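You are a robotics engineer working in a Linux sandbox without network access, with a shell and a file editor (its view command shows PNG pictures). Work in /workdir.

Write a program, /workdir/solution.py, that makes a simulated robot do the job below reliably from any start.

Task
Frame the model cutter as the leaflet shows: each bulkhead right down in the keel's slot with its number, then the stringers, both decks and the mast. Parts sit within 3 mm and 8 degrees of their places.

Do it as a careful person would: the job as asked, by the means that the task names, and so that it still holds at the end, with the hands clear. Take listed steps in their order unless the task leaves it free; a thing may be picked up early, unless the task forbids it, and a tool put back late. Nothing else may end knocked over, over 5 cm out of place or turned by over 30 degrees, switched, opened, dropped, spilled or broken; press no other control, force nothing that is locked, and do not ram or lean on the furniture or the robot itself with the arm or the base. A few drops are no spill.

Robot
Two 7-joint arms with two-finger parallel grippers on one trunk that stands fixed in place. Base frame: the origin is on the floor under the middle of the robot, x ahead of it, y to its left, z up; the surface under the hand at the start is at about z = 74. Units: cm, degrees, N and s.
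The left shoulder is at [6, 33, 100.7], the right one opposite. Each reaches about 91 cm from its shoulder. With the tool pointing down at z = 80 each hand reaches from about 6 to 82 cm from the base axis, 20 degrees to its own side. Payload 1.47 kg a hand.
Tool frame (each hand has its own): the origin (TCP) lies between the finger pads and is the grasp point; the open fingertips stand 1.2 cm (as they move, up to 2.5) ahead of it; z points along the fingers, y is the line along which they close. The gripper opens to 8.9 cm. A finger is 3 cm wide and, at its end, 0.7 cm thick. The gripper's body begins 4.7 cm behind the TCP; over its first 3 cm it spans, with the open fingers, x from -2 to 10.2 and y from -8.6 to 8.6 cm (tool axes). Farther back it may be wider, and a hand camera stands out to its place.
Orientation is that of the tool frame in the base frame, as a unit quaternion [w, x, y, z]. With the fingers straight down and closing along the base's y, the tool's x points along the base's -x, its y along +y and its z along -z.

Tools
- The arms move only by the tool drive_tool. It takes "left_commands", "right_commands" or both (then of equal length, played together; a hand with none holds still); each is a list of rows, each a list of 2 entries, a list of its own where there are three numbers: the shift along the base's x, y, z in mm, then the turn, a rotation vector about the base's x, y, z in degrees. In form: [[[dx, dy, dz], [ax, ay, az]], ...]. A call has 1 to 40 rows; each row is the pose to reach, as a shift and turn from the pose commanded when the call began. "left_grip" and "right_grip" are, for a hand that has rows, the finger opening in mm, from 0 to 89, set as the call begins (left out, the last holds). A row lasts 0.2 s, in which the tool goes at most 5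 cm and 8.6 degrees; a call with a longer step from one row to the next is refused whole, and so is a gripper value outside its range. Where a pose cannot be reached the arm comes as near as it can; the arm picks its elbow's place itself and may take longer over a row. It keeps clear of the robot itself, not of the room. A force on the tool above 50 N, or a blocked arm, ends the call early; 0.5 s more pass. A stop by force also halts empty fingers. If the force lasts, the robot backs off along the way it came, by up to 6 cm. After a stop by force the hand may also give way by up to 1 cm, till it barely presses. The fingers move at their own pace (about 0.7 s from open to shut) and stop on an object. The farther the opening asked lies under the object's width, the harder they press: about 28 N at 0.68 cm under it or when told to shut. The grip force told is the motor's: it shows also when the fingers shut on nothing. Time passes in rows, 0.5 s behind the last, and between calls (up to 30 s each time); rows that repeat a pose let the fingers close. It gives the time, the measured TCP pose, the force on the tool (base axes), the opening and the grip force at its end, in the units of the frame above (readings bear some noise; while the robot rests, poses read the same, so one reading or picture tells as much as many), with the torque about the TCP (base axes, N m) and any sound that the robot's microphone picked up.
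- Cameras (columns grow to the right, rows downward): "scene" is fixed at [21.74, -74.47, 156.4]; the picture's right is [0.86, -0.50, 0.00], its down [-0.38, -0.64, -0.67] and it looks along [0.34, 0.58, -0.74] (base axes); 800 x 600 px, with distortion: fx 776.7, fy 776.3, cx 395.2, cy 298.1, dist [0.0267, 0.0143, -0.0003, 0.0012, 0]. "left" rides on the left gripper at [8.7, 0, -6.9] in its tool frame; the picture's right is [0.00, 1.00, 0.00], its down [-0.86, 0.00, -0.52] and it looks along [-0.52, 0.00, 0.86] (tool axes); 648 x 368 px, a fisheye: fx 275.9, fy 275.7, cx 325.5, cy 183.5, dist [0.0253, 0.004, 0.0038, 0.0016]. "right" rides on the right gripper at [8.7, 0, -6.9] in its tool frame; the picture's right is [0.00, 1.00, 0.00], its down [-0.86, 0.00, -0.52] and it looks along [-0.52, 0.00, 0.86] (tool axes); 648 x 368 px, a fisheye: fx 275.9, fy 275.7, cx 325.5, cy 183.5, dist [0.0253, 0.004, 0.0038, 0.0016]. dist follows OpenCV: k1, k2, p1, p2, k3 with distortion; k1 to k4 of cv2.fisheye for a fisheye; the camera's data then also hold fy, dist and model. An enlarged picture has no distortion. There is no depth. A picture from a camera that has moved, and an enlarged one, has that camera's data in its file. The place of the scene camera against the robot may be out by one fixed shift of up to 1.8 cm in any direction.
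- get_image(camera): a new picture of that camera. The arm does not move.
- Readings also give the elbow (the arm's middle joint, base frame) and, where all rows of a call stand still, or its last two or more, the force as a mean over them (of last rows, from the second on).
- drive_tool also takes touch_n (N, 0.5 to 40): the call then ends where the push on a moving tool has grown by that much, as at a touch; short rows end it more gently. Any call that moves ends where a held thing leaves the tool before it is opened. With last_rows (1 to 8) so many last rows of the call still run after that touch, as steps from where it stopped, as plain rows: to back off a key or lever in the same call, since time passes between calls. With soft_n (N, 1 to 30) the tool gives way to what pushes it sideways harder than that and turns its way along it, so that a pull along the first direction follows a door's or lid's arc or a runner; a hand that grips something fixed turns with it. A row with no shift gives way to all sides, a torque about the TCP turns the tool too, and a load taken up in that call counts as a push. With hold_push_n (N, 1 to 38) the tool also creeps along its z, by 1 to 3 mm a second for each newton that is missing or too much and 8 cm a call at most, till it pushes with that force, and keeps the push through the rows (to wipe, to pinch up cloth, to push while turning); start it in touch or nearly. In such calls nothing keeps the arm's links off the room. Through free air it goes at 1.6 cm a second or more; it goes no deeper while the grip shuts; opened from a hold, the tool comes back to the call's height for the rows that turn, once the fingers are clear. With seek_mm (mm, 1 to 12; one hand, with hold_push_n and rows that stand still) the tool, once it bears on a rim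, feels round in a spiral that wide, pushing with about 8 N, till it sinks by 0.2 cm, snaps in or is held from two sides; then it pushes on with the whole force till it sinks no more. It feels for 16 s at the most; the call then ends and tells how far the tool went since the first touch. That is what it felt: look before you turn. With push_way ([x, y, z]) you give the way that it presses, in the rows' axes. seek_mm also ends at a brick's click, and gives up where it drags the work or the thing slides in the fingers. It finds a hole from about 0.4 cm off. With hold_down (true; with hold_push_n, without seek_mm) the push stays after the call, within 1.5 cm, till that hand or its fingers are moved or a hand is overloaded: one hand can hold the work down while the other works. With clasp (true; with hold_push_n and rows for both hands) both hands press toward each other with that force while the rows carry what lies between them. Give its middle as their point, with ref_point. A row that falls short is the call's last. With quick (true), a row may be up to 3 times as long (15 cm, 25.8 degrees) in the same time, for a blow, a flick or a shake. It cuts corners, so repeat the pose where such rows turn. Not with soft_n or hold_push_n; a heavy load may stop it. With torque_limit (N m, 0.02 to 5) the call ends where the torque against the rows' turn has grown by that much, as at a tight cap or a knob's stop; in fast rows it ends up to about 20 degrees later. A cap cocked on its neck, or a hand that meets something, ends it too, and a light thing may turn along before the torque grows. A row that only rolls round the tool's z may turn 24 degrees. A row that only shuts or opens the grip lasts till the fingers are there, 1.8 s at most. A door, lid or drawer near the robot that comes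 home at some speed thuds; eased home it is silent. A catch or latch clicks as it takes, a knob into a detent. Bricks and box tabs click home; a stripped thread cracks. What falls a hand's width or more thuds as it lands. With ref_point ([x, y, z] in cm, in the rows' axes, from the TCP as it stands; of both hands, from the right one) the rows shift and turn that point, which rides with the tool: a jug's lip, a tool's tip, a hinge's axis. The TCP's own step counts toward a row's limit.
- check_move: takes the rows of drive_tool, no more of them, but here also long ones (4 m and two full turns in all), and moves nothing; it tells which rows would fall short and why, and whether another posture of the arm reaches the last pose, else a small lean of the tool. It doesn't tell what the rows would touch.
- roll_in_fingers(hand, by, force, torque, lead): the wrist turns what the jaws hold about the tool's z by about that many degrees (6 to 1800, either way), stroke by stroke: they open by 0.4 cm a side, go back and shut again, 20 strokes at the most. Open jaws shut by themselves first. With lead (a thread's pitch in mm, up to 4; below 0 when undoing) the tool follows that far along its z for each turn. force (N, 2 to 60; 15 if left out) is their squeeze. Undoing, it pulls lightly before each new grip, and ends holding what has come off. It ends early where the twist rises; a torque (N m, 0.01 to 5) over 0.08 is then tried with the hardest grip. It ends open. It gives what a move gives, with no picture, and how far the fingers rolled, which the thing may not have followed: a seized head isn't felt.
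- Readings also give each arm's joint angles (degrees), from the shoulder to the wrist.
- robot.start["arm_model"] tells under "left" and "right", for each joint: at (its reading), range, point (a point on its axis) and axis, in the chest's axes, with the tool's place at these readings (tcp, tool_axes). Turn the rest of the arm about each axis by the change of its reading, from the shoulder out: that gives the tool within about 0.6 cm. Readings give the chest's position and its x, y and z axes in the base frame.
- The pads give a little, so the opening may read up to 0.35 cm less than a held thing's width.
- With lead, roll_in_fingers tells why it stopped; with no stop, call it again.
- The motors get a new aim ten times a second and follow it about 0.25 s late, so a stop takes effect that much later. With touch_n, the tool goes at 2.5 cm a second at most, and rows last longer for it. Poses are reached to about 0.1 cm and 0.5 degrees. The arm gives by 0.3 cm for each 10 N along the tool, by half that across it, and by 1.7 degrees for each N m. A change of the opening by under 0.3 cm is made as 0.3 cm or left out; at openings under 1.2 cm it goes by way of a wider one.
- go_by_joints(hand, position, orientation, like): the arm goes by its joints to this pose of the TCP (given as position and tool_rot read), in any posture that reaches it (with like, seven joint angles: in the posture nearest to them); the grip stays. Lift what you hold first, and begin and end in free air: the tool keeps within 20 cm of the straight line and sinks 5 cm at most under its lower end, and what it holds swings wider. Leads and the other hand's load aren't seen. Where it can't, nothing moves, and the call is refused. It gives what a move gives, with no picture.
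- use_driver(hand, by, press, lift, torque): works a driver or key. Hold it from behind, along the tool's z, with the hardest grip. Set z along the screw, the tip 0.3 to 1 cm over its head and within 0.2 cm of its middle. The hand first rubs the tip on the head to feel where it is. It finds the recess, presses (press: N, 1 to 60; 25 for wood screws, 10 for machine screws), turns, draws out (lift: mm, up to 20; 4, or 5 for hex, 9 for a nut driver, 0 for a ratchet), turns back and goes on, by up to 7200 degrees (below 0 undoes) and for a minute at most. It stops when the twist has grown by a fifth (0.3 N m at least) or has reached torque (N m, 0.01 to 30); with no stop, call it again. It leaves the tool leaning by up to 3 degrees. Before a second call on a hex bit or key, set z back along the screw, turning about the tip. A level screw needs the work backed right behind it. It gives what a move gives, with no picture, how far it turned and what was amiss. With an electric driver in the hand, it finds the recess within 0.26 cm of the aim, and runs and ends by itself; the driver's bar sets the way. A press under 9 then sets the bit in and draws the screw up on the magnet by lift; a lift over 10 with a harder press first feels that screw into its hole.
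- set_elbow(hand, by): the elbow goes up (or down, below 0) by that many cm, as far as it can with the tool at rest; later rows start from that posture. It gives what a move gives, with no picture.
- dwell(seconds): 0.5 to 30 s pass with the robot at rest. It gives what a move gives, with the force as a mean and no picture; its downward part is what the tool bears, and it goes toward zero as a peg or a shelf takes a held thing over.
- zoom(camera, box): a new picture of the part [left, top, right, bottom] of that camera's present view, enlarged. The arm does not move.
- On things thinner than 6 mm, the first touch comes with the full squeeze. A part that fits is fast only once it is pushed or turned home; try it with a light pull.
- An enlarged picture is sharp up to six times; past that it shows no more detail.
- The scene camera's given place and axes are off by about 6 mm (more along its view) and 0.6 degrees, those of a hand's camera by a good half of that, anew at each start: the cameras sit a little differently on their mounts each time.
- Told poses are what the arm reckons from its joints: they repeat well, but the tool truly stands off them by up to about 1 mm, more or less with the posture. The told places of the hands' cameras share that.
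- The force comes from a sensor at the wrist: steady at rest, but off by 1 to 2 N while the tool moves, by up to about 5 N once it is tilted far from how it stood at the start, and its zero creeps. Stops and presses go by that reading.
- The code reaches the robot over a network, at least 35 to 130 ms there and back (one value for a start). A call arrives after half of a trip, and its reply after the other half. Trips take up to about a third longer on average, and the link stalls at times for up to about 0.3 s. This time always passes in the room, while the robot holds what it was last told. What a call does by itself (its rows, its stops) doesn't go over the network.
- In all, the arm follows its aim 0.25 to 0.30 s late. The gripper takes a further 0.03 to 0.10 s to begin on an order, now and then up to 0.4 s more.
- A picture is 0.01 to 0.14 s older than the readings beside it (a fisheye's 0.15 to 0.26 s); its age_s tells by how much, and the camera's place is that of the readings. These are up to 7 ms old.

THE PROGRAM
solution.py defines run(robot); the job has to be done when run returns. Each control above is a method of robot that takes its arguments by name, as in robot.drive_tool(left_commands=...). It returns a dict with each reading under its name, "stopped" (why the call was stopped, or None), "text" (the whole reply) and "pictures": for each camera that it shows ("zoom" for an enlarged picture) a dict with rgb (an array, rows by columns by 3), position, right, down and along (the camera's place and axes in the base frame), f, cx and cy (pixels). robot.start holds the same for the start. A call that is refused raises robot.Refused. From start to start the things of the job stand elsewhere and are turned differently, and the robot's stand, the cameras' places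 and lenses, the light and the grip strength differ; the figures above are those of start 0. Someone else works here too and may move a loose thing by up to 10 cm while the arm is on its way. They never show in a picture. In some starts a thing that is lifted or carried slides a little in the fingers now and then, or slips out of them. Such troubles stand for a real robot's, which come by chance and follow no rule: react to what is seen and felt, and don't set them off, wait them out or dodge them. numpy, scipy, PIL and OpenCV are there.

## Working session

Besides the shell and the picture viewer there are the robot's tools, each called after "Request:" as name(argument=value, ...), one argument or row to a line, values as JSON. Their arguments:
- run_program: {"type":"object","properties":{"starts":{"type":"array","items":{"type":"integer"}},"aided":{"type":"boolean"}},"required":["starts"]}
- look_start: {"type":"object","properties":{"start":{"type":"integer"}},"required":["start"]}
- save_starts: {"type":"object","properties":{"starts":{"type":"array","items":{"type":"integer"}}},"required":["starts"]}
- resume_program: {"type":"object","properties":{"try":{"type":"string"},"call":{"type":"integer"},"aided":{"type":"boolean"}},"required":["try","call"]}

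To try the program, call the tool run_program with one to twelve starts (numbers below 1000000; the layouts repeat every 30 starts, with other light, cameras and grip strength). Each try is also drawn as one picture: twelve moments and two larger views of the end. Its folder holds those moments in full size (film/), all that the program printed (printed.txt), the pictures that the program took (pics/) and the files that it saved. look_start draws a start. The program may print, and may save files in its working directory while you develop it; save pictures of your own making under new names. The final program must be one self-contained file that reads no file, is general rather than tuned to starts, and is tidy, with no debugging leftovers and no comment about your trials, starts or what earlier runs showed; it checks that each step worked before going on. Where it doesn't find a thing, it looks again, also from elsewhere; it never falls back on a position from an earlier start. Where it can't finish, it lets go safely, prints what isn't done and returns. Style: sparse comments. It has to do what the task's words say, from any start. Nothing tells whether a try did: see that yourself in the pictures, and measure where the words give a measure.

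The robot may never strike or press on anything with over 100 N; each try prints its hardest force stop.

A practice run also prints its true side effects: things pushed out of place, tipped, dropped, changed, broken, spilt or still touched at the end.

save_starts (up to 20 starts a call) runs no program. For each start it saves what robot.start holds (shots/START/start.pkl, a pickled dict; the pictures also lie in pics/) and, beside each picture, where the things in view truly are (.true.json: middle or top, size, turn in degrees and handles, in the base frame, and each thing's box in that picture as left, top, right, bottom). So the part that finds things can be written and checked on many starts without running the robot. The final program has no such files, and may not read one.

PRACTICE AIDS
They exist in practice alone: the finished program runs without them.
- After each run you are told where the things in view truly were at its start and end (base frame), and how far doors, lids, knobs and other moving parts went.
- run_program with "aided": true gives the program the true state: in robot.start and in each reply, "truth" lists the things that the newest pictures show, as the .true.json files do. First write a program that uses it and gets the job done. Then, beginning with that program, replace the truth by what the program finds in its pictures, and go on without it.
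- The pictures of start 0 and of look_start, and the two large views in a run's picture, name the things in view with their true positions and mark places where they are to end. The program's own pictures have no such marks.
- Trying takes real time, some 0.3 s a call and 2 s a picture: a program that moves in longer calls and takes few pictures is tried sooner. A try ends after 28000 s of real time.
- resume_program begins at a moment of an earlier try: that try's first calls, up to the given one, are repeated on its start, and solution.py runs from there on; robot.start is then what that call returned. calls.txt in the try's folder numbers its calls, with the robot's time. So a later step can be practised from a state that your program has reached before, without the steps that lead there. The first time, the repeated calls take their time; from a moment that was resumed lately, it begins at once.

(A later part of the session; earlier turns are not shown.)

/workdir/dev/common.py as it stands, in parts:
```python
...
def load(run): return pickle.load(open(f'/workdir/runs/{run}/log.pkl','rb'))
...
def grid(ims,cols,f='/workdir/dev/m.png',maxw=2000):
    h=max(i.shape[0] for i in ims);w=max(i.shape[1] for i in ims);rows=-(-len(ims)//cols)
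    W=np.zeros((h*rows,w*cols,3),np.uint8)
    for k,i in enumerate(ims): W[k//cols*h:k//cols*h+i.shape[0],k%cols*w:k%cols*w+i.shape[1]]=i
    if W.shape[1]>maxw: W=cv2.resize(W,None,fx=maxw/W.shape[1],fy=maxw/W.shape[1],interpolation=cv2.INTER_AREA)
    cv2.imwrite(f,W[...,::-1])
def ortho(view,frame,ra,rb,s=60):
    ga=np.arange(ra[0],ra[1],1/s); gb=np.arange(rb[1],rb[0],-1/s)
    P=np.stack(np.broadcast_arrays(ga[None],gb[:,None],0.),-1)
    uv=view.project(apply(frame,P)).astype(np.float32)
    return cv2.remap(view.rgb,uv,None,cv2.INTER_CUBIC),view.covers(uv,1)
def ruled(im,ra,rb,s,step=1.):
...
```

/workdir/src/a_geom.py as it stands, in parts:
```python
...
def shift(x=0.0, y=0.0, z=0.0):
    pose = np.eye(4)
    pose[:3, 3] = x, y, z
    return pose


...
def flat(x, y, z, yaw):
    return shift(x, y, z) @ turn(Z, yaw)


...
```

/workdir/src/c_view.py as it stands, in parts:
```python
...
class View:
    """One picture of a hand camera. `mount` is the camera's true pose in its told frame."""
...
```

View /workdir/dev/m.png

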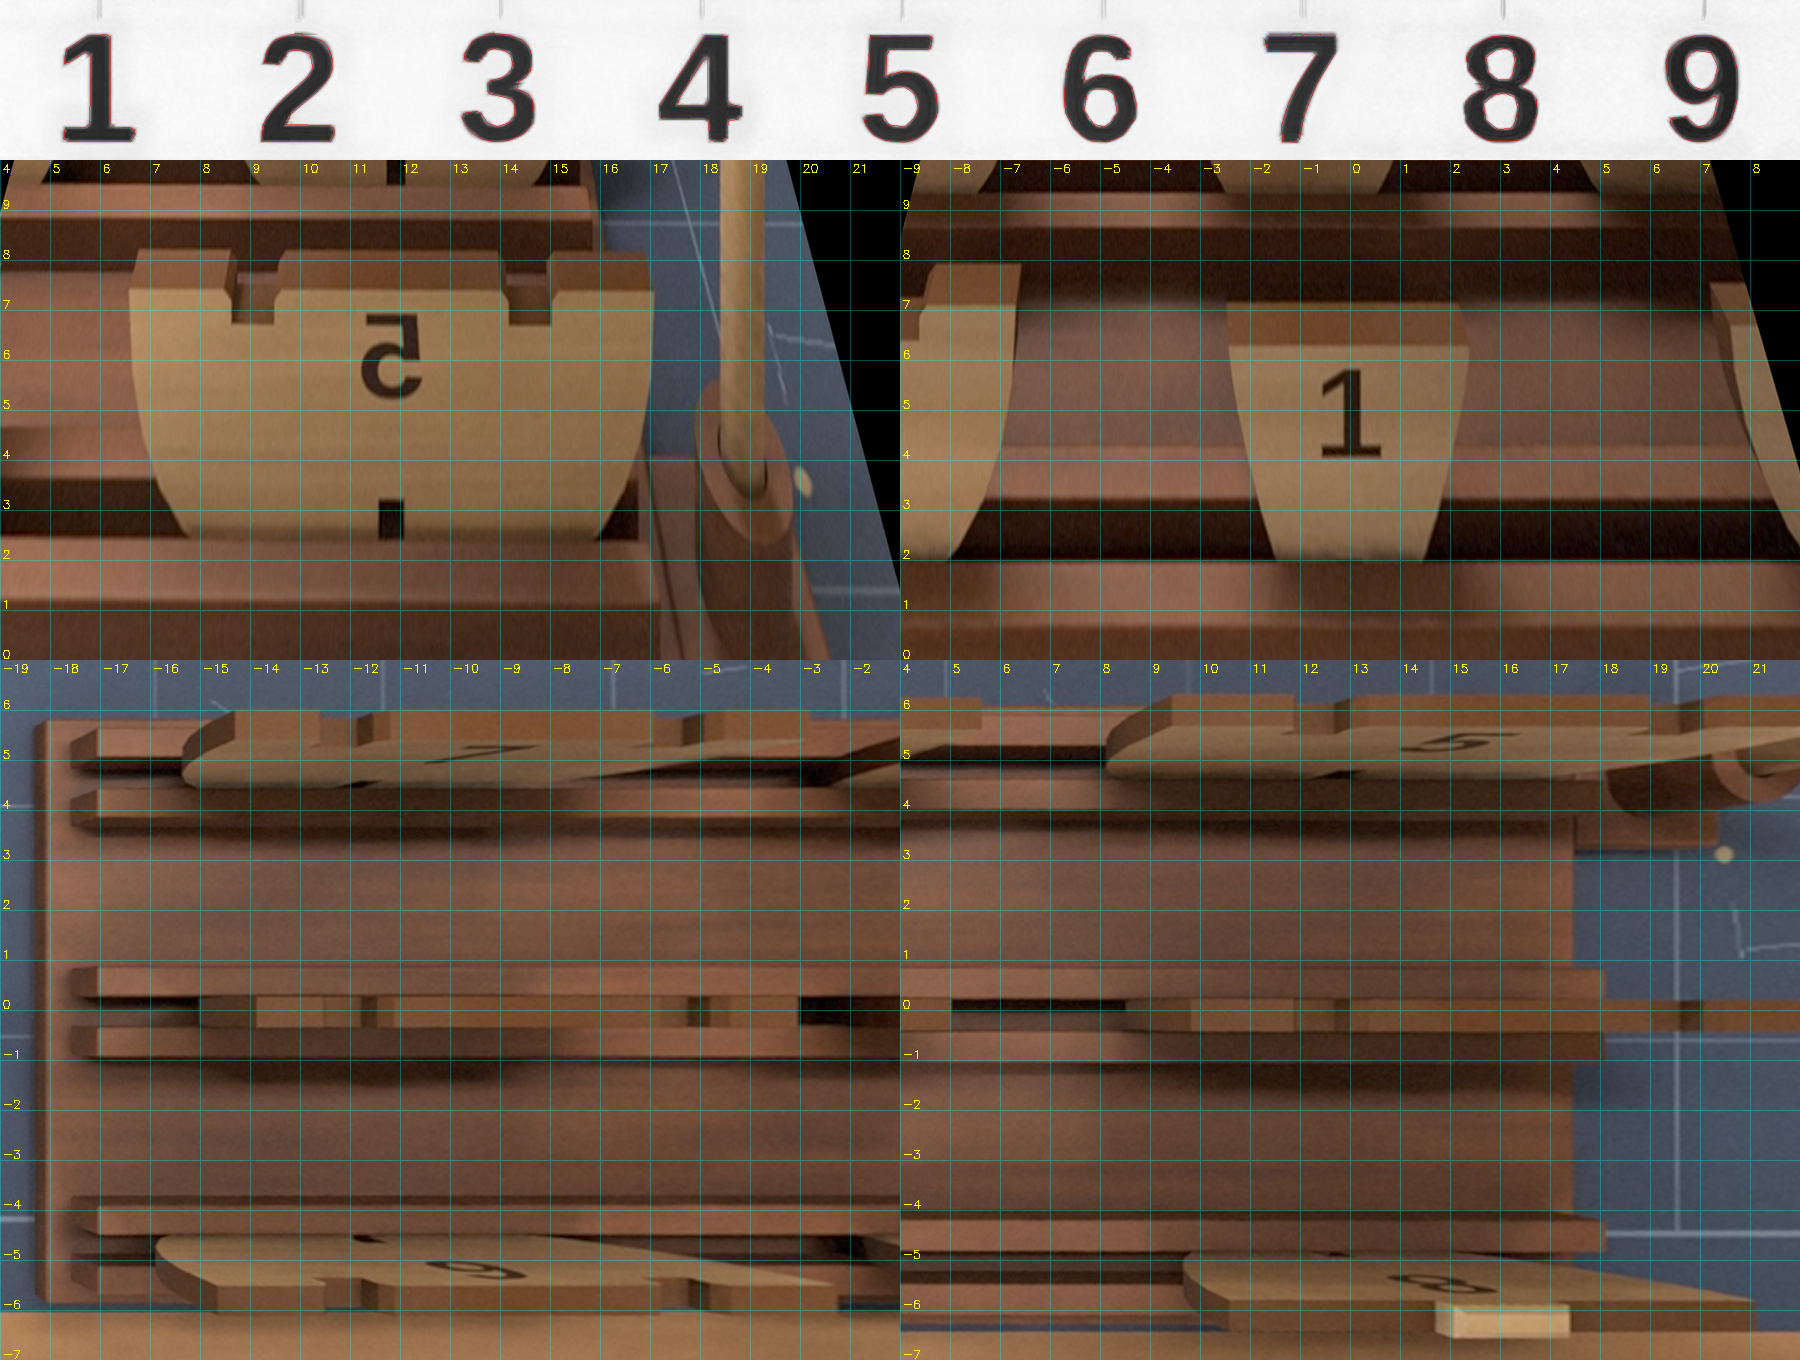

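```bash
cd /workdir/dev; find / \( -name "*.ttf" -o -name "*.otf" \) 2>/dev/null | head; cat > t.py <<'E'
from common import *
L=load('007_start17')
mount,T,q,P=pickle.load(open('cal17.pkl','rb'))
V=[View(e['pic'],mount) for e in L if e['tag']=='aft']
D=flat(38.2,-39.4,74,0)
r=(-5,5)
ims=[ruled(ortho(V[0],D@shift(z=z),r,r,65)[0],r,r,65) for z in (.2,1.8)]
ims.append(ruled(ortho(V[1],D@shift(y=-1.3)@PLANES['xz'],r,r,65)[0],r,r,65))
V=[View(e['pic'],np.eye(4)) for e in L if e['tag']=='fore']
D=flat(40.3,17,74,-6)
ims+=[ruled(ortho(V[0],D@shift(z=z),r,r,65)[0],r,r,65) for z in (.2,1.8)]
V=[View(e['pic'],mount) for e in L if e['tag']=='mast']
ims.append(ruled(ortho(V[0],flat(44.6,-29.1,74,-110)@PLANES['xz'],(-8,8),(1,17),40)[0],(-8,8),(1,17),40))
grid(ims,3)
E
python3 t.py 2>&1 | grep -v Warn
```

```text
(no output)
```

View /workdir/dev/m.png

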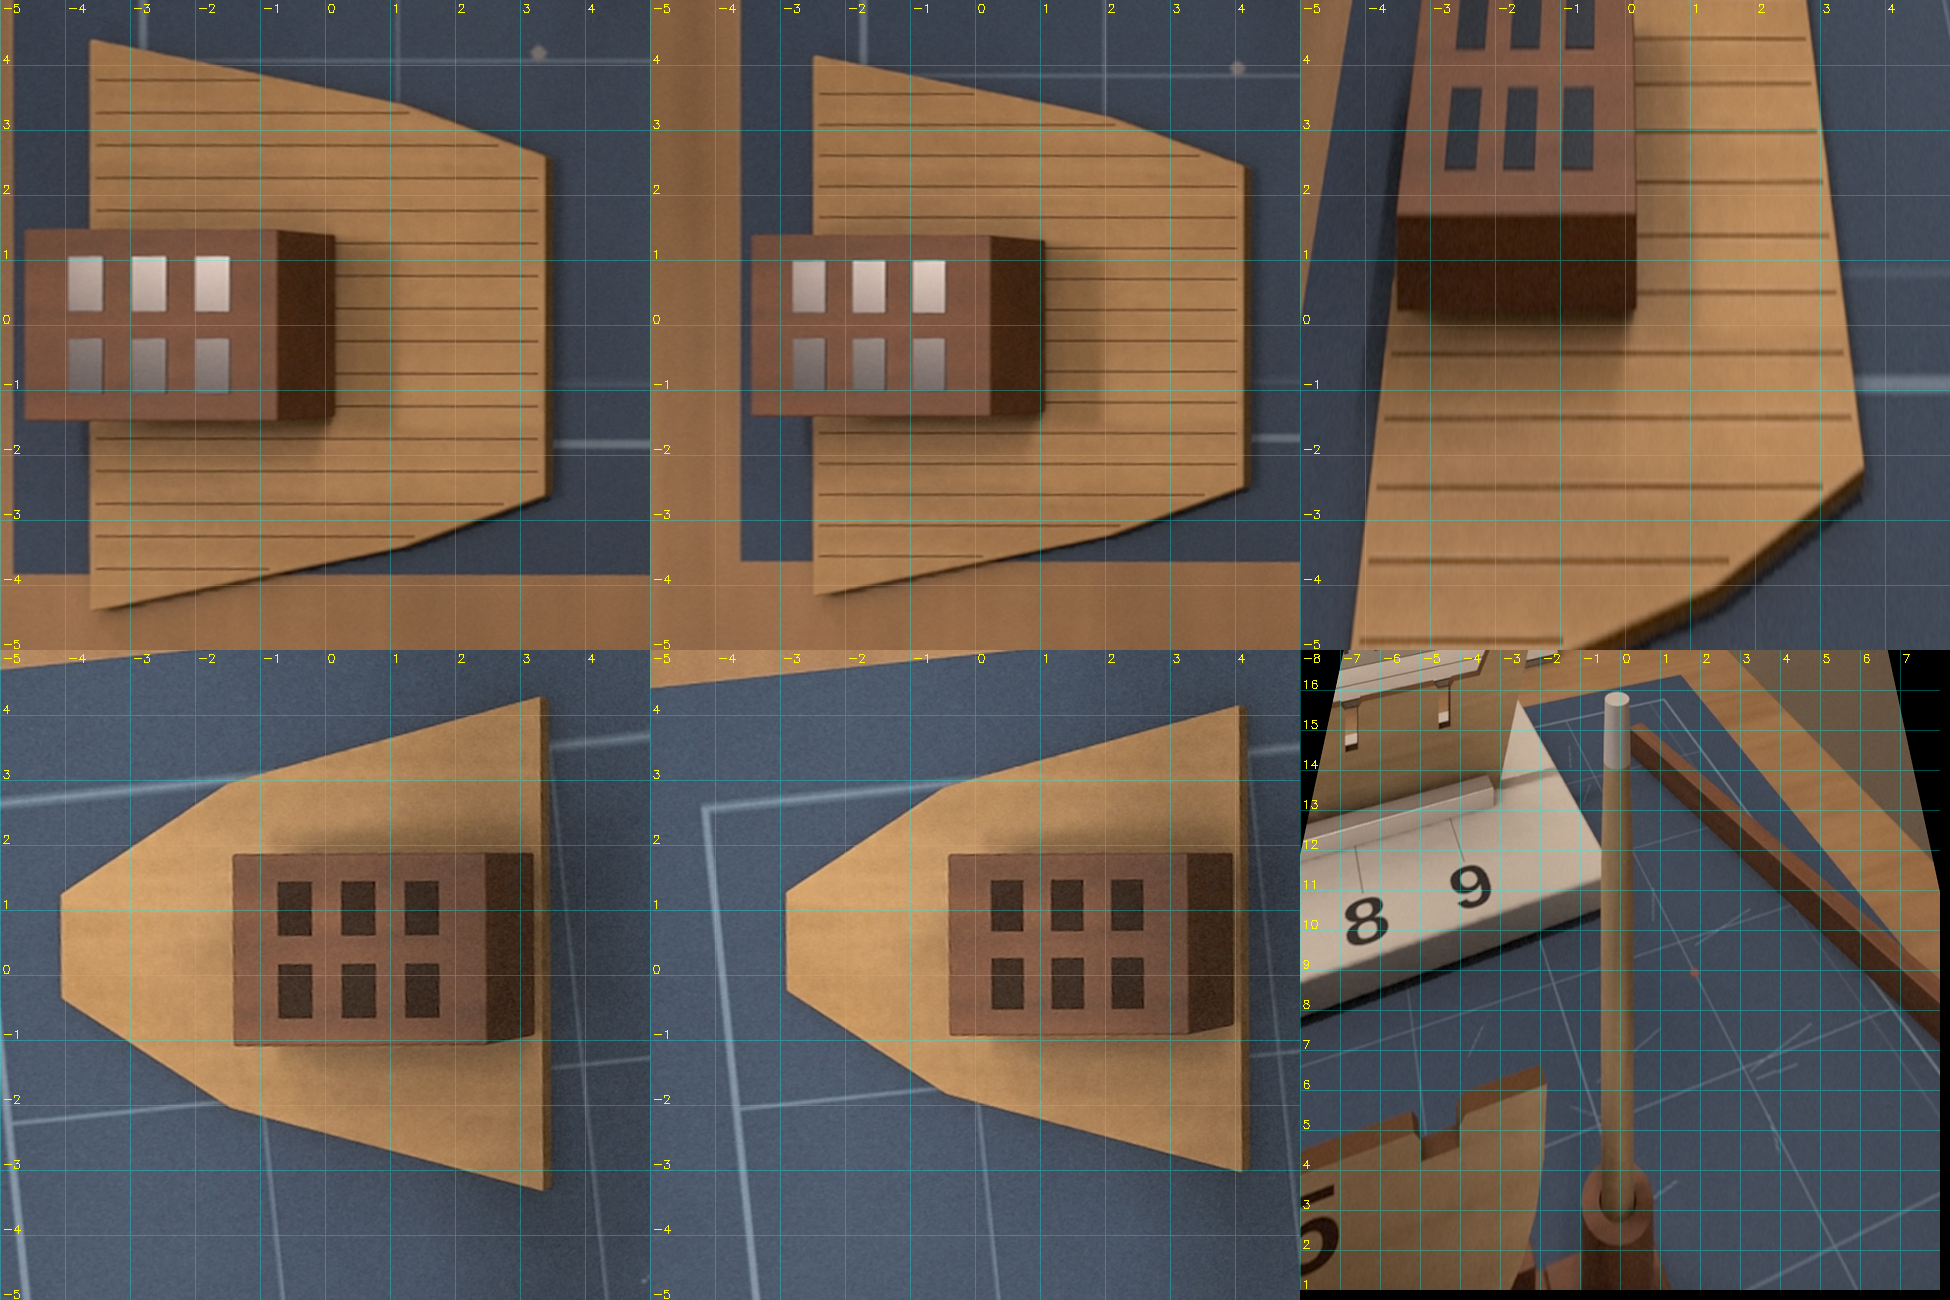

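```bash
cd /workdir; ls; ls dev src runs; cat src/a_geom.py; cat src/c_view.py; cat src/b_models.py
```

```text
dev
pics
runs
shots
solution.py
src
start0
dev:
cal17.pkl
common.py
digits.pkl
e1.py
e2.py
e3.py
lg.py
lib0.py
m.png
m_a.png
m_b.png
mont.py
rect.py
t.py
tab.py

runs:
002_start1
004_start2
005_start29
006_start24
007_start17

src:
a_geom.py
b_models.py
c_view.py
"""Frames the model cutter: nine bulkheads, two stringers, both decks and the mast.

Every part has an edge model that is fitted to the hand cameras' pictures. Units: cm, degrees, N.
"""
import itertools

import cv2
import numpy as np
from scipy.spatial.transform import Rotation

X, Y, Z = np.eye(3)


# ---------------------------------------------------------------- rigid motions

def vec(*values):
    return np.array(values, float)


def unit(v):
    return v / (np.linalg.norm(v, axis=-1, keepdims=True) + 1e-12)


def shift(x=0.0, y=0.0, z=0.0):
    pose = np.eye(4)
    pose[:3, 3] = x, y, z
    return pose


def turn(axis, degrees=1.0):
    pose = np.eye(4)
    pose[:3, :3] = cv2.Rodrigues(np.radians(degrees) * np.asarray(axis, float))[0]
    return pose


def twist(x):
    """Shift x[:3] and rotation vector x[3:], in degrees, as a pose."""
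    pose = turn(x[3:6])
    pose[:3, 3] = x[:3]
    return pose


def inverse(pose):
    result = np.eye(4)
    result[:3, :3] = pose[:3, :3].T
    result[:3, 3] = -pose[:3, :3].T @ pose[:3, 3]
    return result


def apply(pose, points):
    return np.asarray(points, float) @ pose[:3, :3].T + pose[:3, 3]


def rotvec(pose):
    return np.degrees(Rotation.from_matrix(pose[:3, :3]).as_rotvec())


def flat(x, y, z, yaw):
    return shift(x, y, z) @ turn(Z, yaw)


def heading(direction):
    return float(np.degrees(np.arctan2(direction[1], direction[0])))


def wrap(degrees):
    return (degrees + 180) % 360 - 180


def gap(a, b):
    """Distance and angle between two poses."""
    return np.linalg.norm(a[:3, 3] - b[:3, 3]), np.linalg.norm(rotvec(inverse(a) @ b))


# ---------------------------------------------------------------- edge models

PLANES = {"xy": np.eye(4), "xz": turn(X, 90), "yz": turn(Z, 90) @ turn(X, 90)}


def rectangle(x0, x1, y0, y1):
    return [(x0, y0), (x1, y0), (x1, y1), (x0, y1)]


def circle(x, y, radius, corners=16):
    angles = np.arange(corners) * 2 * np.pi / corners
    return np.c_[x + radius * np.cos(angles), y + radius * np.sin(angles)]


def mirrored(half):
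    return list(half) + [(-x, y) for x, y in reversed(list(half))]


def anticlockwise(outline):
    a = np.array(outline, float)
    b = np.roll(a, -1, axis=0)
    return a if np.sum(a[:, 0] * b[:, 1] - a[:, 1] * b[:, 0]) > 0 else a[::-1]


class Shape:
    """Prisms that hide things, and points along the edges that show in pictures.

    A row of `edges` holds a point, the edge's direction and the normals of its two faces.
    """

    def __init__(self, spacing=0.2):
        self.spacing = spacing
        self.edges = np.zeros((0, 4, 3))
        self.solids = []

    def _edge(self, a, b, first, second):
        count = max(1, round(np.linalg.norm(b - a) / self.spacing))
        rows = np.empty((count, 4, 3))
        rows[:, 0] = a + (np.arange(count)[:, None] + 0.5) / count * (b - a)
        rows[:, 1:] = unit(b - a), first, second
        return rows

    def _take(self, rows, pose):
        rows = rows @ pose[:3, :3].T
        rows[:, 0] += pose[:3, 3]
        self.edges = np.concatenate([self.edges, rows])

    def prism(self, outline, low, high, plane="xy", rims=(-1, 1), sides=True):
        outline = anticlockwise(outline)
        self.solids.append((PLANES[plane], outline, low, high))
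        a = np.c_[outline, np.zeros(len(outline))]
        b = np.roll(a, -1, axis=0)
        out = np.cross(unit(b - a), Z)
        rows = [np.zeros((0, 4, 3))]
        for k in range(len(a)):
            for side in rims:
                level = Z * (high if side > 0 else low)
                rows.append(self._edge(a[k] + level, b[k] + level, side * Z, out[k]))
            if sides:
                rows.append(self._edge(a[k] + Z * low, a[k] + Z * high, out[k - 1], out[k]))
        self._take(np.concatenate(rows), PLANES[plane])
        return self

    def block(self, outline, low, high, plane="xy"):
        return self.prism(outline, low, high, plane, rims=(), sides=False)

    def mark(self, outline, pose):
        """An outline drawn on the face whose frame is `pose`."""
        a = np.c_[outline, np.zeros(len(outline))]
        self._take(np.concatenate([self._edge(p, q, Z, Z) for p, q in zip(a, np.roll(a, -1, axis=0))]), pose)
        return self

    def add(self, other, pose=np.eye(4), edges=True):
        self.solids += [(pose @ frame, outline, low, high) for frame, outline, low, high in other.solids]
        if edges:
            self._take(other.edges, pose)
        return self

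    def corners(self):
        return np.concatenate([apply(frame, np.c_[outline, np.full(len(outline), level)])
                               for frame, outline, low, high in self.solids for level in (low, high)])

    def hides(self, points, eye):
        """Which points cannot be seen from the eye."""
        hidden = np.zeros(len(points), bool)
        for frame, outline, low, high in self.solids:
            back = inverse(frame)
            start = apply(back, points)
            ray = apply(back, eye) - start + 1e-9
            t0 = (np.r_[outline.min(0), low] - start) / ray
            t1 = (np.r_[outline.max(0), high] - start) / ray
            enter = np.maximum(np.minimum(t0, t1).max(1), 0)
            leave = np.minimum(np.maximum(t0, t1).min(1), 1)
            near = np.flatnonzero((enter < leave) & ~hidden)
            if not len(near):
                continue
            a = (start[near] + (enter[near, None] + 1e-6) * ray[near])[:, None, :2]
            d = ((leave - enter)[near, None] * ray[near])[:, None, :2]
            side, to = np.roll(outline, -1, axis=0) - outline, outline - a
            det = d[..., 0] * side[:, 1] - d[..., 1] * side[:, 0] + 1e-15
            along = (to[..., 0] * side[:, 1] - to[..., 1] * side[:, 0]) / det
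            across = (to[..., 0] * d[..., 1] - to[..., 1] * d[..., 0]) / det
            crossed = (across >= 0) & (across < 1) & (along > 0)
            hidden[near] = (crossed.sum(1) % 2 == 1) | (crossed & (along < 1)).any(1)
        return hidden

    def seen(self, eye):
        """The rows of `edges` that show from the eye."""
        edges = self.edges
        ray = unit(eye - edges[:, 0])
        first, second = (ray * edges[:, 2]).sum(1), (ray * edges[:, 3]).sum(1)
        bend = (edges[:, 2] * edges[:, 3]).sum(1)
        rim = first * second <= 0
        crease = (np.minimum(first, second) > 0.13) & ((bend < 0.85) | (bend > 0.99999))
        edges = edges[(rim | crease) & (np.abs((ray * edges[:, 1]).sum(1)) < 0.95)]
        return edges[~self.hides(lifted(edges), eye)]


def lifted(edges):
    return edges[:, 0] + 0.01 * (edges[:, 2] + edges[:, 3])


# ---------------------------------------------------------------- pictures and model fitting

def sample(image, uv):
    uv = np.asarray(uv, np.float32)
    count = uv.size // 2
    padded = np.zeros((-(-max(count, 1) // 1024) * 1024, 2), np.float32)
    padded[:count] = uv.reshape(-1, 2)
    values = cv2.remap(image, padded.reshape(-1, 1024, 2), None, cv2.INTER_LINEAR)
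    return values.reshape(len(padded), -1)[:count].reshape(uv.shape[:-1] + image.shape[2:])


class View:
    """One picture of a hand camera. `mount` is the camera's true pose in its told frame."""

    def __init__(self, picture, mount, screen=None):
        self.picture, self.mount, self.screen = picture, mount, screen
        self.told = np.eye(4)
        axes = np.array([picture["right"], picture["down"], picture["along"]]).T
        self.told[:3, :3] = Rotation.from_matrix(axes).as_matrix()
        self.told[:3, 3] = picture["position"]
        self.rgb = picture["rgb"].astype(np.float32)
        smooth = cv2.GaussianBlur(self.rgb, (0, 0), 0.8)
        self.du = cv2.Scharr(smooth, cv2.CV_32F, 1, 0, scale=1 / 32)
        self.dv = cv2.Scharr(smooth, cv2.CV_32F, 0, 1, scale=1 / 32)
        self.grain = max(0.35, float(np.median(np.linalg.norm(self.du[::3, ::3], axis=2))))

    @property
    def pose(self):
        return self.told @ self.mount

    def pixels(self, local):
        """Projects points given in the camera's frame."""
        p = self.picture
        if p.get("model") == "fisheye":
            radius = np.hypot(local[..., 0], local[..., 1]) + 1e-9
            angle = np.arctan2(radius, local[..., 2])
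            scale = angle * (1 + sum(k * angle ** (2 * n + 2) for n, k in enumerate(p["dist"]))) / radius
        else:
            scale = 1 / np.maximum(local[..., 2], 1e-3)
        return np.stack([p["cx"] + p["f"] * local[..., 0] * scale,
                         p["cy"] + p.get("fy", p["f"]) * local[..., 1] * scale], -1)

    def project(self, points):
        return self.pixels(apply(inverse(self.pose), points))

    def covers(self, uv, margin=5):
        rows, columns = self.rgb.shape[:2]
        inside = np.all((uv > margin) & (uv < (columns - 1 - margin, rows - 1 - margin)), -1)
        if self.picture.get("model") == "fisheye":
            inside &= np.hypot(uv[..., 0] - self.picture["cx"], uv[..., 1] - self.picture["cy"]) < 0.46 * columns
        return inside

    def trace(self, shape, pose, others=None):
        """The shape's edges that show here: their rows, pixels and normals in the picture."""
        eye = self.pose[:3, 3]
        edges = shape.seen(apply(inverse(pose), eye))
        edges = edges[self.covers(self.project(apply(pose, edges[:, 0])))]
        for screen in (self.screen, others):
            if screen is not None:
                edges = edges[~screen.hides(apply(pose, lifted(edges)), eye)]
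        uv = self.project(apply(pose, edges[:, 0]))
        along = unit(self.project(apply(pose, edges[:, 0] + 0.01 * edges[:, 1])) - uv)
        return edges, uv, along[:, ::-1] * (1, -1)

    def strength(self, uv, normal):
        """Contrast across an edge of this direction, in units of the picture's grain."""
        du, dv = sample(self.du, uv), sample(self.dv, uv)
        nu, nv = normal[..., :1].astype(np.float32), normal[..., 1:].astype(np.float32)
        across = np.linalg.norm(du * nu + dv * nv, axis=-1)
        along = np.linalg.norm(dv * nu - du * nv, axis=-1)
        return np.maximum(across - along, 0) / self.grain

    def snap(self, uv, normal, reach):
        """How far along its normal each point is from an edge of the picture, and how clear that edge is."""
        steps = np.arange(-reach - 0.5, reach + 1, 0.5)
        profile = self.strength(uv[:, None] + steps[:, None] * normal[:, None], normal[:, None])
        before, here, after = profile[:, :-2], profile[:, 1:-1], profile[:, 2:]
        clear = here ** 2 / (here ** 2 + 16) * ((here >= before) & (here > after) & (here > 2))
        rank = clear * (here + 1e-3) ** 0.25 * np.exp(-(steps[1:-1] / reach) ** 2)
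        best = (np.arange(len(uv)), rank.argmax(1))
        fraction = 0.5 * (after - before)[best] / (2 * here - before - after + 1e-6)[best]
        return steps[1:-1][best[1]] + 0.5 * np.clip(fraction, -1, 1), clear[best]


def solve(residuals, x, prior, scale):
    """Robust Gauss-Newton; residuals(x) gives the misses in pixels and their weights."""
    for _ in range(5):
        miss, weight = residuals(x)
        slope = np.stack([(residuals(x + 1e-4 * e)[0] - miss) / 1e-4 for e in np.eye(len(x))], 1)
        weight = weight / (1 + (miss / scale) ** 2) ** 2 * 0.1
        normal = slope.T @ (slope * weight[:, None]) + np.diag(prior ** -2.0)
        x = x - np.linalg.solve(normal, slope.T @ (weight * miss) + x * prior ** -2.0)
    return x


def pairs(view, shape, pose, others, reach):
    edges, uv, normal = view.trace(shape, pose, others)
    offset, weight = view.snap(uv, normal, reach)
    return edges[:, 0], normal, (uv * normal).sum(1) + offset, weight


def fit(views, shape, pose, freedom, others=None, reaches=(6, 3, 2)):
    """Moves the pose onto the pictures' edges; `freedom` is the spread allowed in each of its six ways."""
    freedom = np.asarray(freedom, float)
    ways = np.eye(6)[freedom > 0]
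    x = np.zeros(len(ways))
    for reach in reaches:
        found = [pairs(view, shape, pose @ twist(x @ ways), others, reach) for view in views]

        def residuals(x):
            moved = pose @ twist(x @ ways)
            return (np.concatenate([(view.project(apply(moved, points)) * normal).sum(1) - target
                                    for view, (points, normal, target, _) in zip(views, found)]),
                    np.concatenate([weight for *_, weight in found]))

        x = solve(residuals, x, freedom[freedom > 0], reach / 2)
    return pose @ twist(x @ ways)


def support(views, shape, pose, others=None, within=1.0):
    """The share of the shape's edges that the pictures bear out, and how many were looked for."""
    hits = []
    for view in views:
        _, uv, normal = view.trace(shape, pose, others)
        offset, weight = view.snap(uv, normal, 2)
        hits.append((np.abs(offset) < within) & (weight > 0.3))
    hits = np.concatenate(hits)
    return hits.sum() / max(len(hits), 30), len(hits)


def keel_shape(p=None):
    q=dict(top=7.0,bot=5.0,sw=.265,ch=.12,cd=.2,bt=1.5,b0=-21.5,b1=21.5,bw=6.8,mu=-2.0,mw=.85,m0=6.6,m1=8.4,mr=.47,
      s0=-20.8,s1=-19.1,s2=-17.65,s3=-20.35,s4=5.5,s5=-19.15,s6=3.1,e0=17.65,e1=18.55,e2=20.05,e3=8.1,e4=18.65,t=9.2,ht=.25,s7=-17.2,s8=1.8,e5=20.05)
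    q.update(p or {}); g=type('g',(),q)
    top=[]
    for u in range(-16,17,4):
        top+=[(u-g.sw-g.ch,g.top),(u-g.sw,g.top-g.cd),(u-g.sw,g.bot),(u+g.sw,g.bot),(u+g.sw,g.top-g.cd),(u+g.sw+g.ch,g.top)]
    o=[(-15.5,g.bt),(g.s7,g.s8),(g.s5,g.s6),(g.s3,g.s4),(g.s0,g.t),(g.s1,g.t),(g.s2,g.top)]+top+[(g.e0,g.top),(g.e1,g.t),(g.e2,g.t),(g.e5,g.e3),(g.e4,g.bt)]
    s=Shape().prism(o,-g.ht,g.ht,'xz')
    s.prism(rectangle(g.b0,g.b1,-g.bw,g.bw),0,g.bt,rims=(1,),sides=False)
    s.block(rectangle(-15.2,18.2,-1.2,1.2),g.bt-.1,2.3)
    s.prism(rectangle(g.mu-g.mw,g.mu+g.mw,-g.mw,g.mw),g.m0,g.m1).mark(circle(g.mu,0,g.mr),shift(z=g.m1))
    return s,q
```

```bash
cd /workdir; cat dev/lib0.py; cat dev/common.py; cat dev/lg.py; cat dev/mont.py; cat dev/tab.py
```

```text
import numpy as np, cv2, pickle, os, time
from scipy.spatial.transform import Rotation as Rot
A=np.array
def rot(axis,deg): return Rot.from_rotvec(np.radians(deg)*A(axis,float)/np.linalg.norm(axis)).as_matrix()
def down(yaw=0,pitch=0,roll=0):
    return rot([0,0,1],yaw)@rot([0,1,0],-pitch)@rot([1,0,0],roll)@np.diag([-1.,1,-1])
CAM=A([8.7,0,-6.9]); CAM_ALONG=A([-.517,0,.856])
class Bot:
    def __init__(s,robot):
        s.r=robot; s.last=robot.start; s.n=0; s.log=[]
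    def pose(s,h):
        w,x,y,z=s.last[h+'_tool_rot']
        return A(s.last[h+'_position'],float),Rot.from_quat([x,y,z,w]).as_matrix()
    def rows(s,h,p,R,step=4.,turn=8.):
        p0,R0=s.pose(h)
        d=A(p,float)-p0; rv=np.degrees(Rot.from_matrix(R@R0.T).as_rotvec())
        n=int(max(1,np.ceil(np.linalg.norm(d)/step),np.ceil(np.linalg.norm(rv)/turn)))
        return [[(d*10*k/n).tolist(),(rv*k/n).tolist()] for k in range(1,n+1)]
    def move(s,h,p,R=None,step=4.,turn=8.,grip=None,hold=1,**kw):
        if R is None: R=s.pose(h)[1]
        while True:
            rows=s.rows(h,p,R,step,turn)
            more=len(rows)+hold>40
            rows=rows[:40] if more else rows+[rows[-1]]*hold
            a={h+'_commands':rows}
            if grip is not None: a[h+'_grip']=grip
            s.last=s.r.drive_tool(**a,**kw)
            if not more or s.last['stopped']: break
        q,Q=s.pose(h)
        print('move',h,np.round(p,2),'err',np.round(q-p,2),np.degrees(Rot.from_matrix(Q@R.T).as_rotvec()).round(2),'F',s.last[h+'_ft_force'],'w',s.last[h+'_gripper_width'],s.last[h+'_finger_force'],s.last['stopped'],'t',s.last['time'])
        return s.last
    def aim(s,h,target,dist,yaw,pitch=0,**kw):
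        R=down(yaw,pitch)
        s.move(h,A(target)-R@(CAM+dist*CAM_ALONG),R,**kw)
    def keep(s,tag,h,pic):
        s.n+=1
        s.log.append(dict(tag=tag,hand=h,pic=pic,read={k:v for k,v in s.last.items() if k not in('pictures','text')}))
        print('pic',s.n,tag)
        return pic
    def shot(s,h,tag=''):
        return s.keep(tag,h,s.r.get_image(camera=h)['pictures'][h])
    def zoom(s,h,half,c=(325,183),tag=''):
        box=[int(c[0]-half),int(c[1]-half),int(c[0]+half),int(c[1]+half)]
        return s.keep(tag,h,s.r.zoom(camera=h,box=box)['pictures']['zoom'])
    def save(s): pickle.dump(s.log,open('log.pkl','wb'))
class Chain:
    def __init__(s,m,chest):
        s.q0=A(m['at']); s.pts=A(m['point'])+chest; s.ax=A(m['axis']); s.ax/=np.linalg.norm(s.ax,axis=1)[:,None]
        s.tcp=A(m['tcp'])+chest; s.R=A(m['tool_axes']).T; s.lim=A(m['range'])
    def fk(s,q):
        R=np.eye(3); t=np.zeros(3); P=[];X=[]
        for p,a,d in zip(s.pts,s.ax,np.radians(A(q)-s.q0)):
            P.append(R@p+t); X.append(R@a)
            Q=cv2.Rodrigues(a*d)[0]; t=t+R@(p-Q@p); R=R@Q
        return R@s.tcp+t,R@s.R,A(P),A(X)
    def ik(s,p,R,j3=0.):
        sg=np.sign(s.pts[0][1]); d=A(p)-s.pts[0]
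        q=A([-sg*np.degrees(np.arctan2(d[1],d[0]))-j3,10,j3,100,0,70,0.]); fr=[0,1,3,4,5,6]
        for i in range(60):
            t,Q,P,X=s.fk(q)
            e=np.r_[p-t,20*Rot.from_matrix(R@Q.T).as_rotvec()]
            if i==0: q[6]+=np.degrees(e[3:]@X[6]/20); continue
            if np.abs(e).max()<.01: break
            J=np.hstack([np.cross(X,t-P),20*X]).T[:,fr]
            dq=np.degrees(np.linalg.solve(J.T@J+np.eye(6)*.5,J.T@e)); q[fr]+=dq*min(1,20/np.abs(dq).max())
        else: return None
        q[6]=(q[6]+180)%360-180
        return q
import pickle,sys,os,time,glob
for f in sorted(glob.glob('/workdir/src/[a-z]_*.py')): exec(compile(open(f).read(),f,'exec'))
np.set_printoptions(precision=3,suppress=True,linewidth=170)
def load(run): return pickle.load(open(f'/workdir/runs/{run}/log.pkl','rb'))
def draw(view,shape,pose,others=None,s=1.5,im=None,crop=None):
    if im is None: im=cv2.resize((255*(view.rgb/255)**.7).astype(np.uint8),None,fx=s,fy=s,interpolation=cv2.INTER_CUBIC)
    e,uv,n=view.trace(shape,pose,others); off,w=view.snap(uv,n,2)
    for p,o,ww in zip(uv,off,w):
        c=(0,255,0) if abs(o)<1 and ww>.3 else (255,0,0)
        cv2.circle(im,tuple((((p+.5)*s-.5)*16).astype(int)),12,c,-1,cv2.LINE_AA,4)
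    return im
def grid(ims,cols,f='/workdir/dev/m.png',maxw=2000):
    h=max(i.shape[0] for i in ims);w=max(i.shape[1] for i in ims);rows=-(-len(ims)//cols)
    W=np.zeros((h*rows,w*cols,3),np.uint8)
    for k,i in enumerate(ims): W[k//cols*h:k//cols*h+i.shape[0],k%cols*w:k%cols*w+i.shape[1]]=i
    if W.shape[1]>maxw: W=cv2.resize(W,None,fx=maxw/W.shape[1],fy=maxw/W.shape[1],interpolation=cv2.INTER_AREA)
    cv2.imwrite(f,W[...,::-1])
def ortho(view,frame,ra,rb,s=60):
    ga=np.arange(ra[0],ra[1],1/s); gb=np.arange(rb[1],rb[0],-1/s)
    P=np.stack(np.broadcast_arrays(ga[None],gb[:,None],0.),-1)
    uv=view.project(apply(frame,P)).astype(np.float32)
    return cv2.remap(view.rgb,uv,None,cv2.INTER_CUBIC),view.covers(uv,1)
def ruled(im,ra,rb,s,step=1.):
    im=(255*(np.clip(im,0,255)/255.)**.7).astype(np.uint8); ov=im.copy()
    for x in np.arange(np.ceil(ra[0]),ra[1],step):
        a=int(round((x-ra[0])*s)); cv2.line(ov,(a,0),(a,im.shape[0]),(0,255,255),1)
        for i in (im,ov): cv2.putText(i,f'{x:g}',(a+2,12),0,.4,(255,255,0))
    for y in np.arange(np.ceil(rb[0]),rb[1],step):
        a=int(round((rb[1]-y)*s)); cv2.line(ov,(0,a),(im.shape[1],a),(0,255,255),1)
        for i in (im,ov): cv2.putText(i,f'{y:g}',(2,a-2),0,.4,(255,255,0))
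    return cv2.addWeighted(im,.7,ov,.3,0)
def shape_fit(views,poses,build,q,keys,reach=2,rounds=2,verbose=True):
    """Refines the parameters of a shape, the views and poses held fixed."""
    q=dict(q)
    for _ in range(rounds):
        s=build(q); counts=[]
        orig=Shape._edge
        def rec(self,a,b,f,g):
            r=orig(self,a,b,f,g); counts.append(len(r)); return r
        Shape._edge=rec; s=build(q); Shape._edge=orig
        def again(qq):
            it=iter(counts)
            def fixed(self,a,b,f,g):
                n=next(it); rows=np.empty((n,4,3)); rows[:,0]=a+(np.arange(n)[:,None]+.5)/n*(b-a); rows[:,1:]=unit(b-a),f,g; return rows
            Shape._edge=fixed; r=build(qq); Shape._edge=orig; return r.edges[:,0]
        P0=s.edges[:,0]; D=np.stack([(again({**q,k:q[k]+1e-3})-P0)/1e-3 for k in keys],-1)
        idx={tuple(r.ravel().round(6)):i for i,r in enumerate(s.edges)}
        F=[]
        for v,T in zip(views,poses):
            e,uv,n=v.trace(s,T); off,w=v.snap(uv,n,reach)
            F.append((np.array([idx[tuple(r.ravel().round(6))] for r in e],int),n,(uv*n).sum(1)+off,w))
        def res(x):
            P=P0+D@x
            return np.concatenate([(v.project(apply(T,P[i]))*n).sum(1)-t for v,T,(i,n,t,w) in zip(views,poses,F)]),np.concatenate([f[3] for f in F])
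        x=solve(res,np.zeros(len(keys)),np.full(len(keys),.3),reach/2)
        for k,d in zip(keys,x): q[k]+=d
    if verbose: print({k:round(float(q[k]),3) for k in keys})
    return q
def calib(views,shape,pose,mount,reaches=(12,8,4,2),prior=None):
    prior=vec(2,2,.01,.01,.01,3, .5,.5,.5,.6,.6,.6) if prior is None else prior
    x=np.zeros(12); m0=mount.copy()
    for reach in reaches:
        mount[:]=m0@twist(x[6:]); F=[pairs(v,shape,pose@twist(x[:6]),None,reach) for v in views]
        def res(x):
            mount[:]=m0@twist(x[6:]); T=pose@twist(x[:6])
            return np.concatenate([(v.project(apply(T,p))*n).sum(1)-t for v,(p,n,t,w) in zip(views,F)]),np.concatenate([f[3] for f in F])
        x=solve(res,x,prior,reach/2)
    mount[:]=m0@twist(x[6:])
    return pose@twist(x[:6])
def show(T): return np.r_[T[:3,3],rotvec(T)]
import sys,pickle,numpy as np
from PIL import Image
# usage: lg.py run cols tagprefix [scale]
L=pickle.load(open(f'/workdir/runs/{sys.argv[1]}/log.pkl','rb')); cols=int(sys.argv[2])
ims=[Image.fromarray(e['pic']['rgb']) for e in L if any(e['tag'].startswith(t) for t in sys.argv[3].split(','))]
w=max(i.width for i in ims);h=max(i.height for i in ims)
rows=(len(ims)+cols-1)//cols
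W=Image.new('RGB',(w*cols,h*rows))
for k,i in enumerate(ims): W.paste(i,((k%cols)*w,(k//cols)*h))
if W.width>2000: W=W.resize((2000,int(W.height*2000/W.width)),Image.LANCZOS)
W.save('/workdir/dev/m.png')
import sys
from PIL import Image
out=sys.argv[1]; cols=int(sys.argv[2]); fs=sys.argv[3:]
ims=[Image.open(f).convert('RGB') for f in fs]
w=max(i.width for i in ims);h=max(i.height for i in ims)
rows=(len(ims)+cols-1)//cols
W=Image.new('RGB',(w*cols,h*rows))
for k,i in enumerate(ims): W.paste(i,((k%cols)*w,(k//cols)*h))
if W.width>2000: W=W.resize((2000,int(W.height*2000/W.width)),Image.LANCZOS)
W.save(out)
import json,pickle,numpy as np
for s in range(30):
    T={}
    for c in ['scene','left','right']:
        for t in json.load(open(f'shots/{s}/pics/000_{c}.true.json'))['things']:
            T[(t['name'],tuple(t['centre']))]=t
    d=pickle.load(open(f'shots/{s}/start.pkl','rb'))
    print('==',s,d['left_position'],d['right_position'],d['pictures']['scene']['position'])
    B=[t for t in T.values() if 'number' in t['name']]
    c=np.mean([t['centre'][:2] for t in B],0)
    a=np.radians(B[0]['yaw']);R=np.array([[np.cos(a),np.sin(a)],[-np.sin(a),np.cos(a)]])
    o=[];p=[]
    for t in T.values():
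        if 'number' in t['name']:
            l=R@(np.array(t['centre'][:2])-c)
            o.append(f"{t['name'].split()[1]}({l[0]:.0f},{l[1]:.0f},{t['yaw']-B[0]['yaw']:.0f})")
        else: p.append(f"{t['name'].split()[-1] if 'deck' not in t['name'] else t['name'].split()[1]}{t['centre'][:2]}@{t['yaw']:.0f}")
    print('  ',' '.join(p))
    print('  ',c.round(1),B[0]['yaw'],' '.join(o))
```

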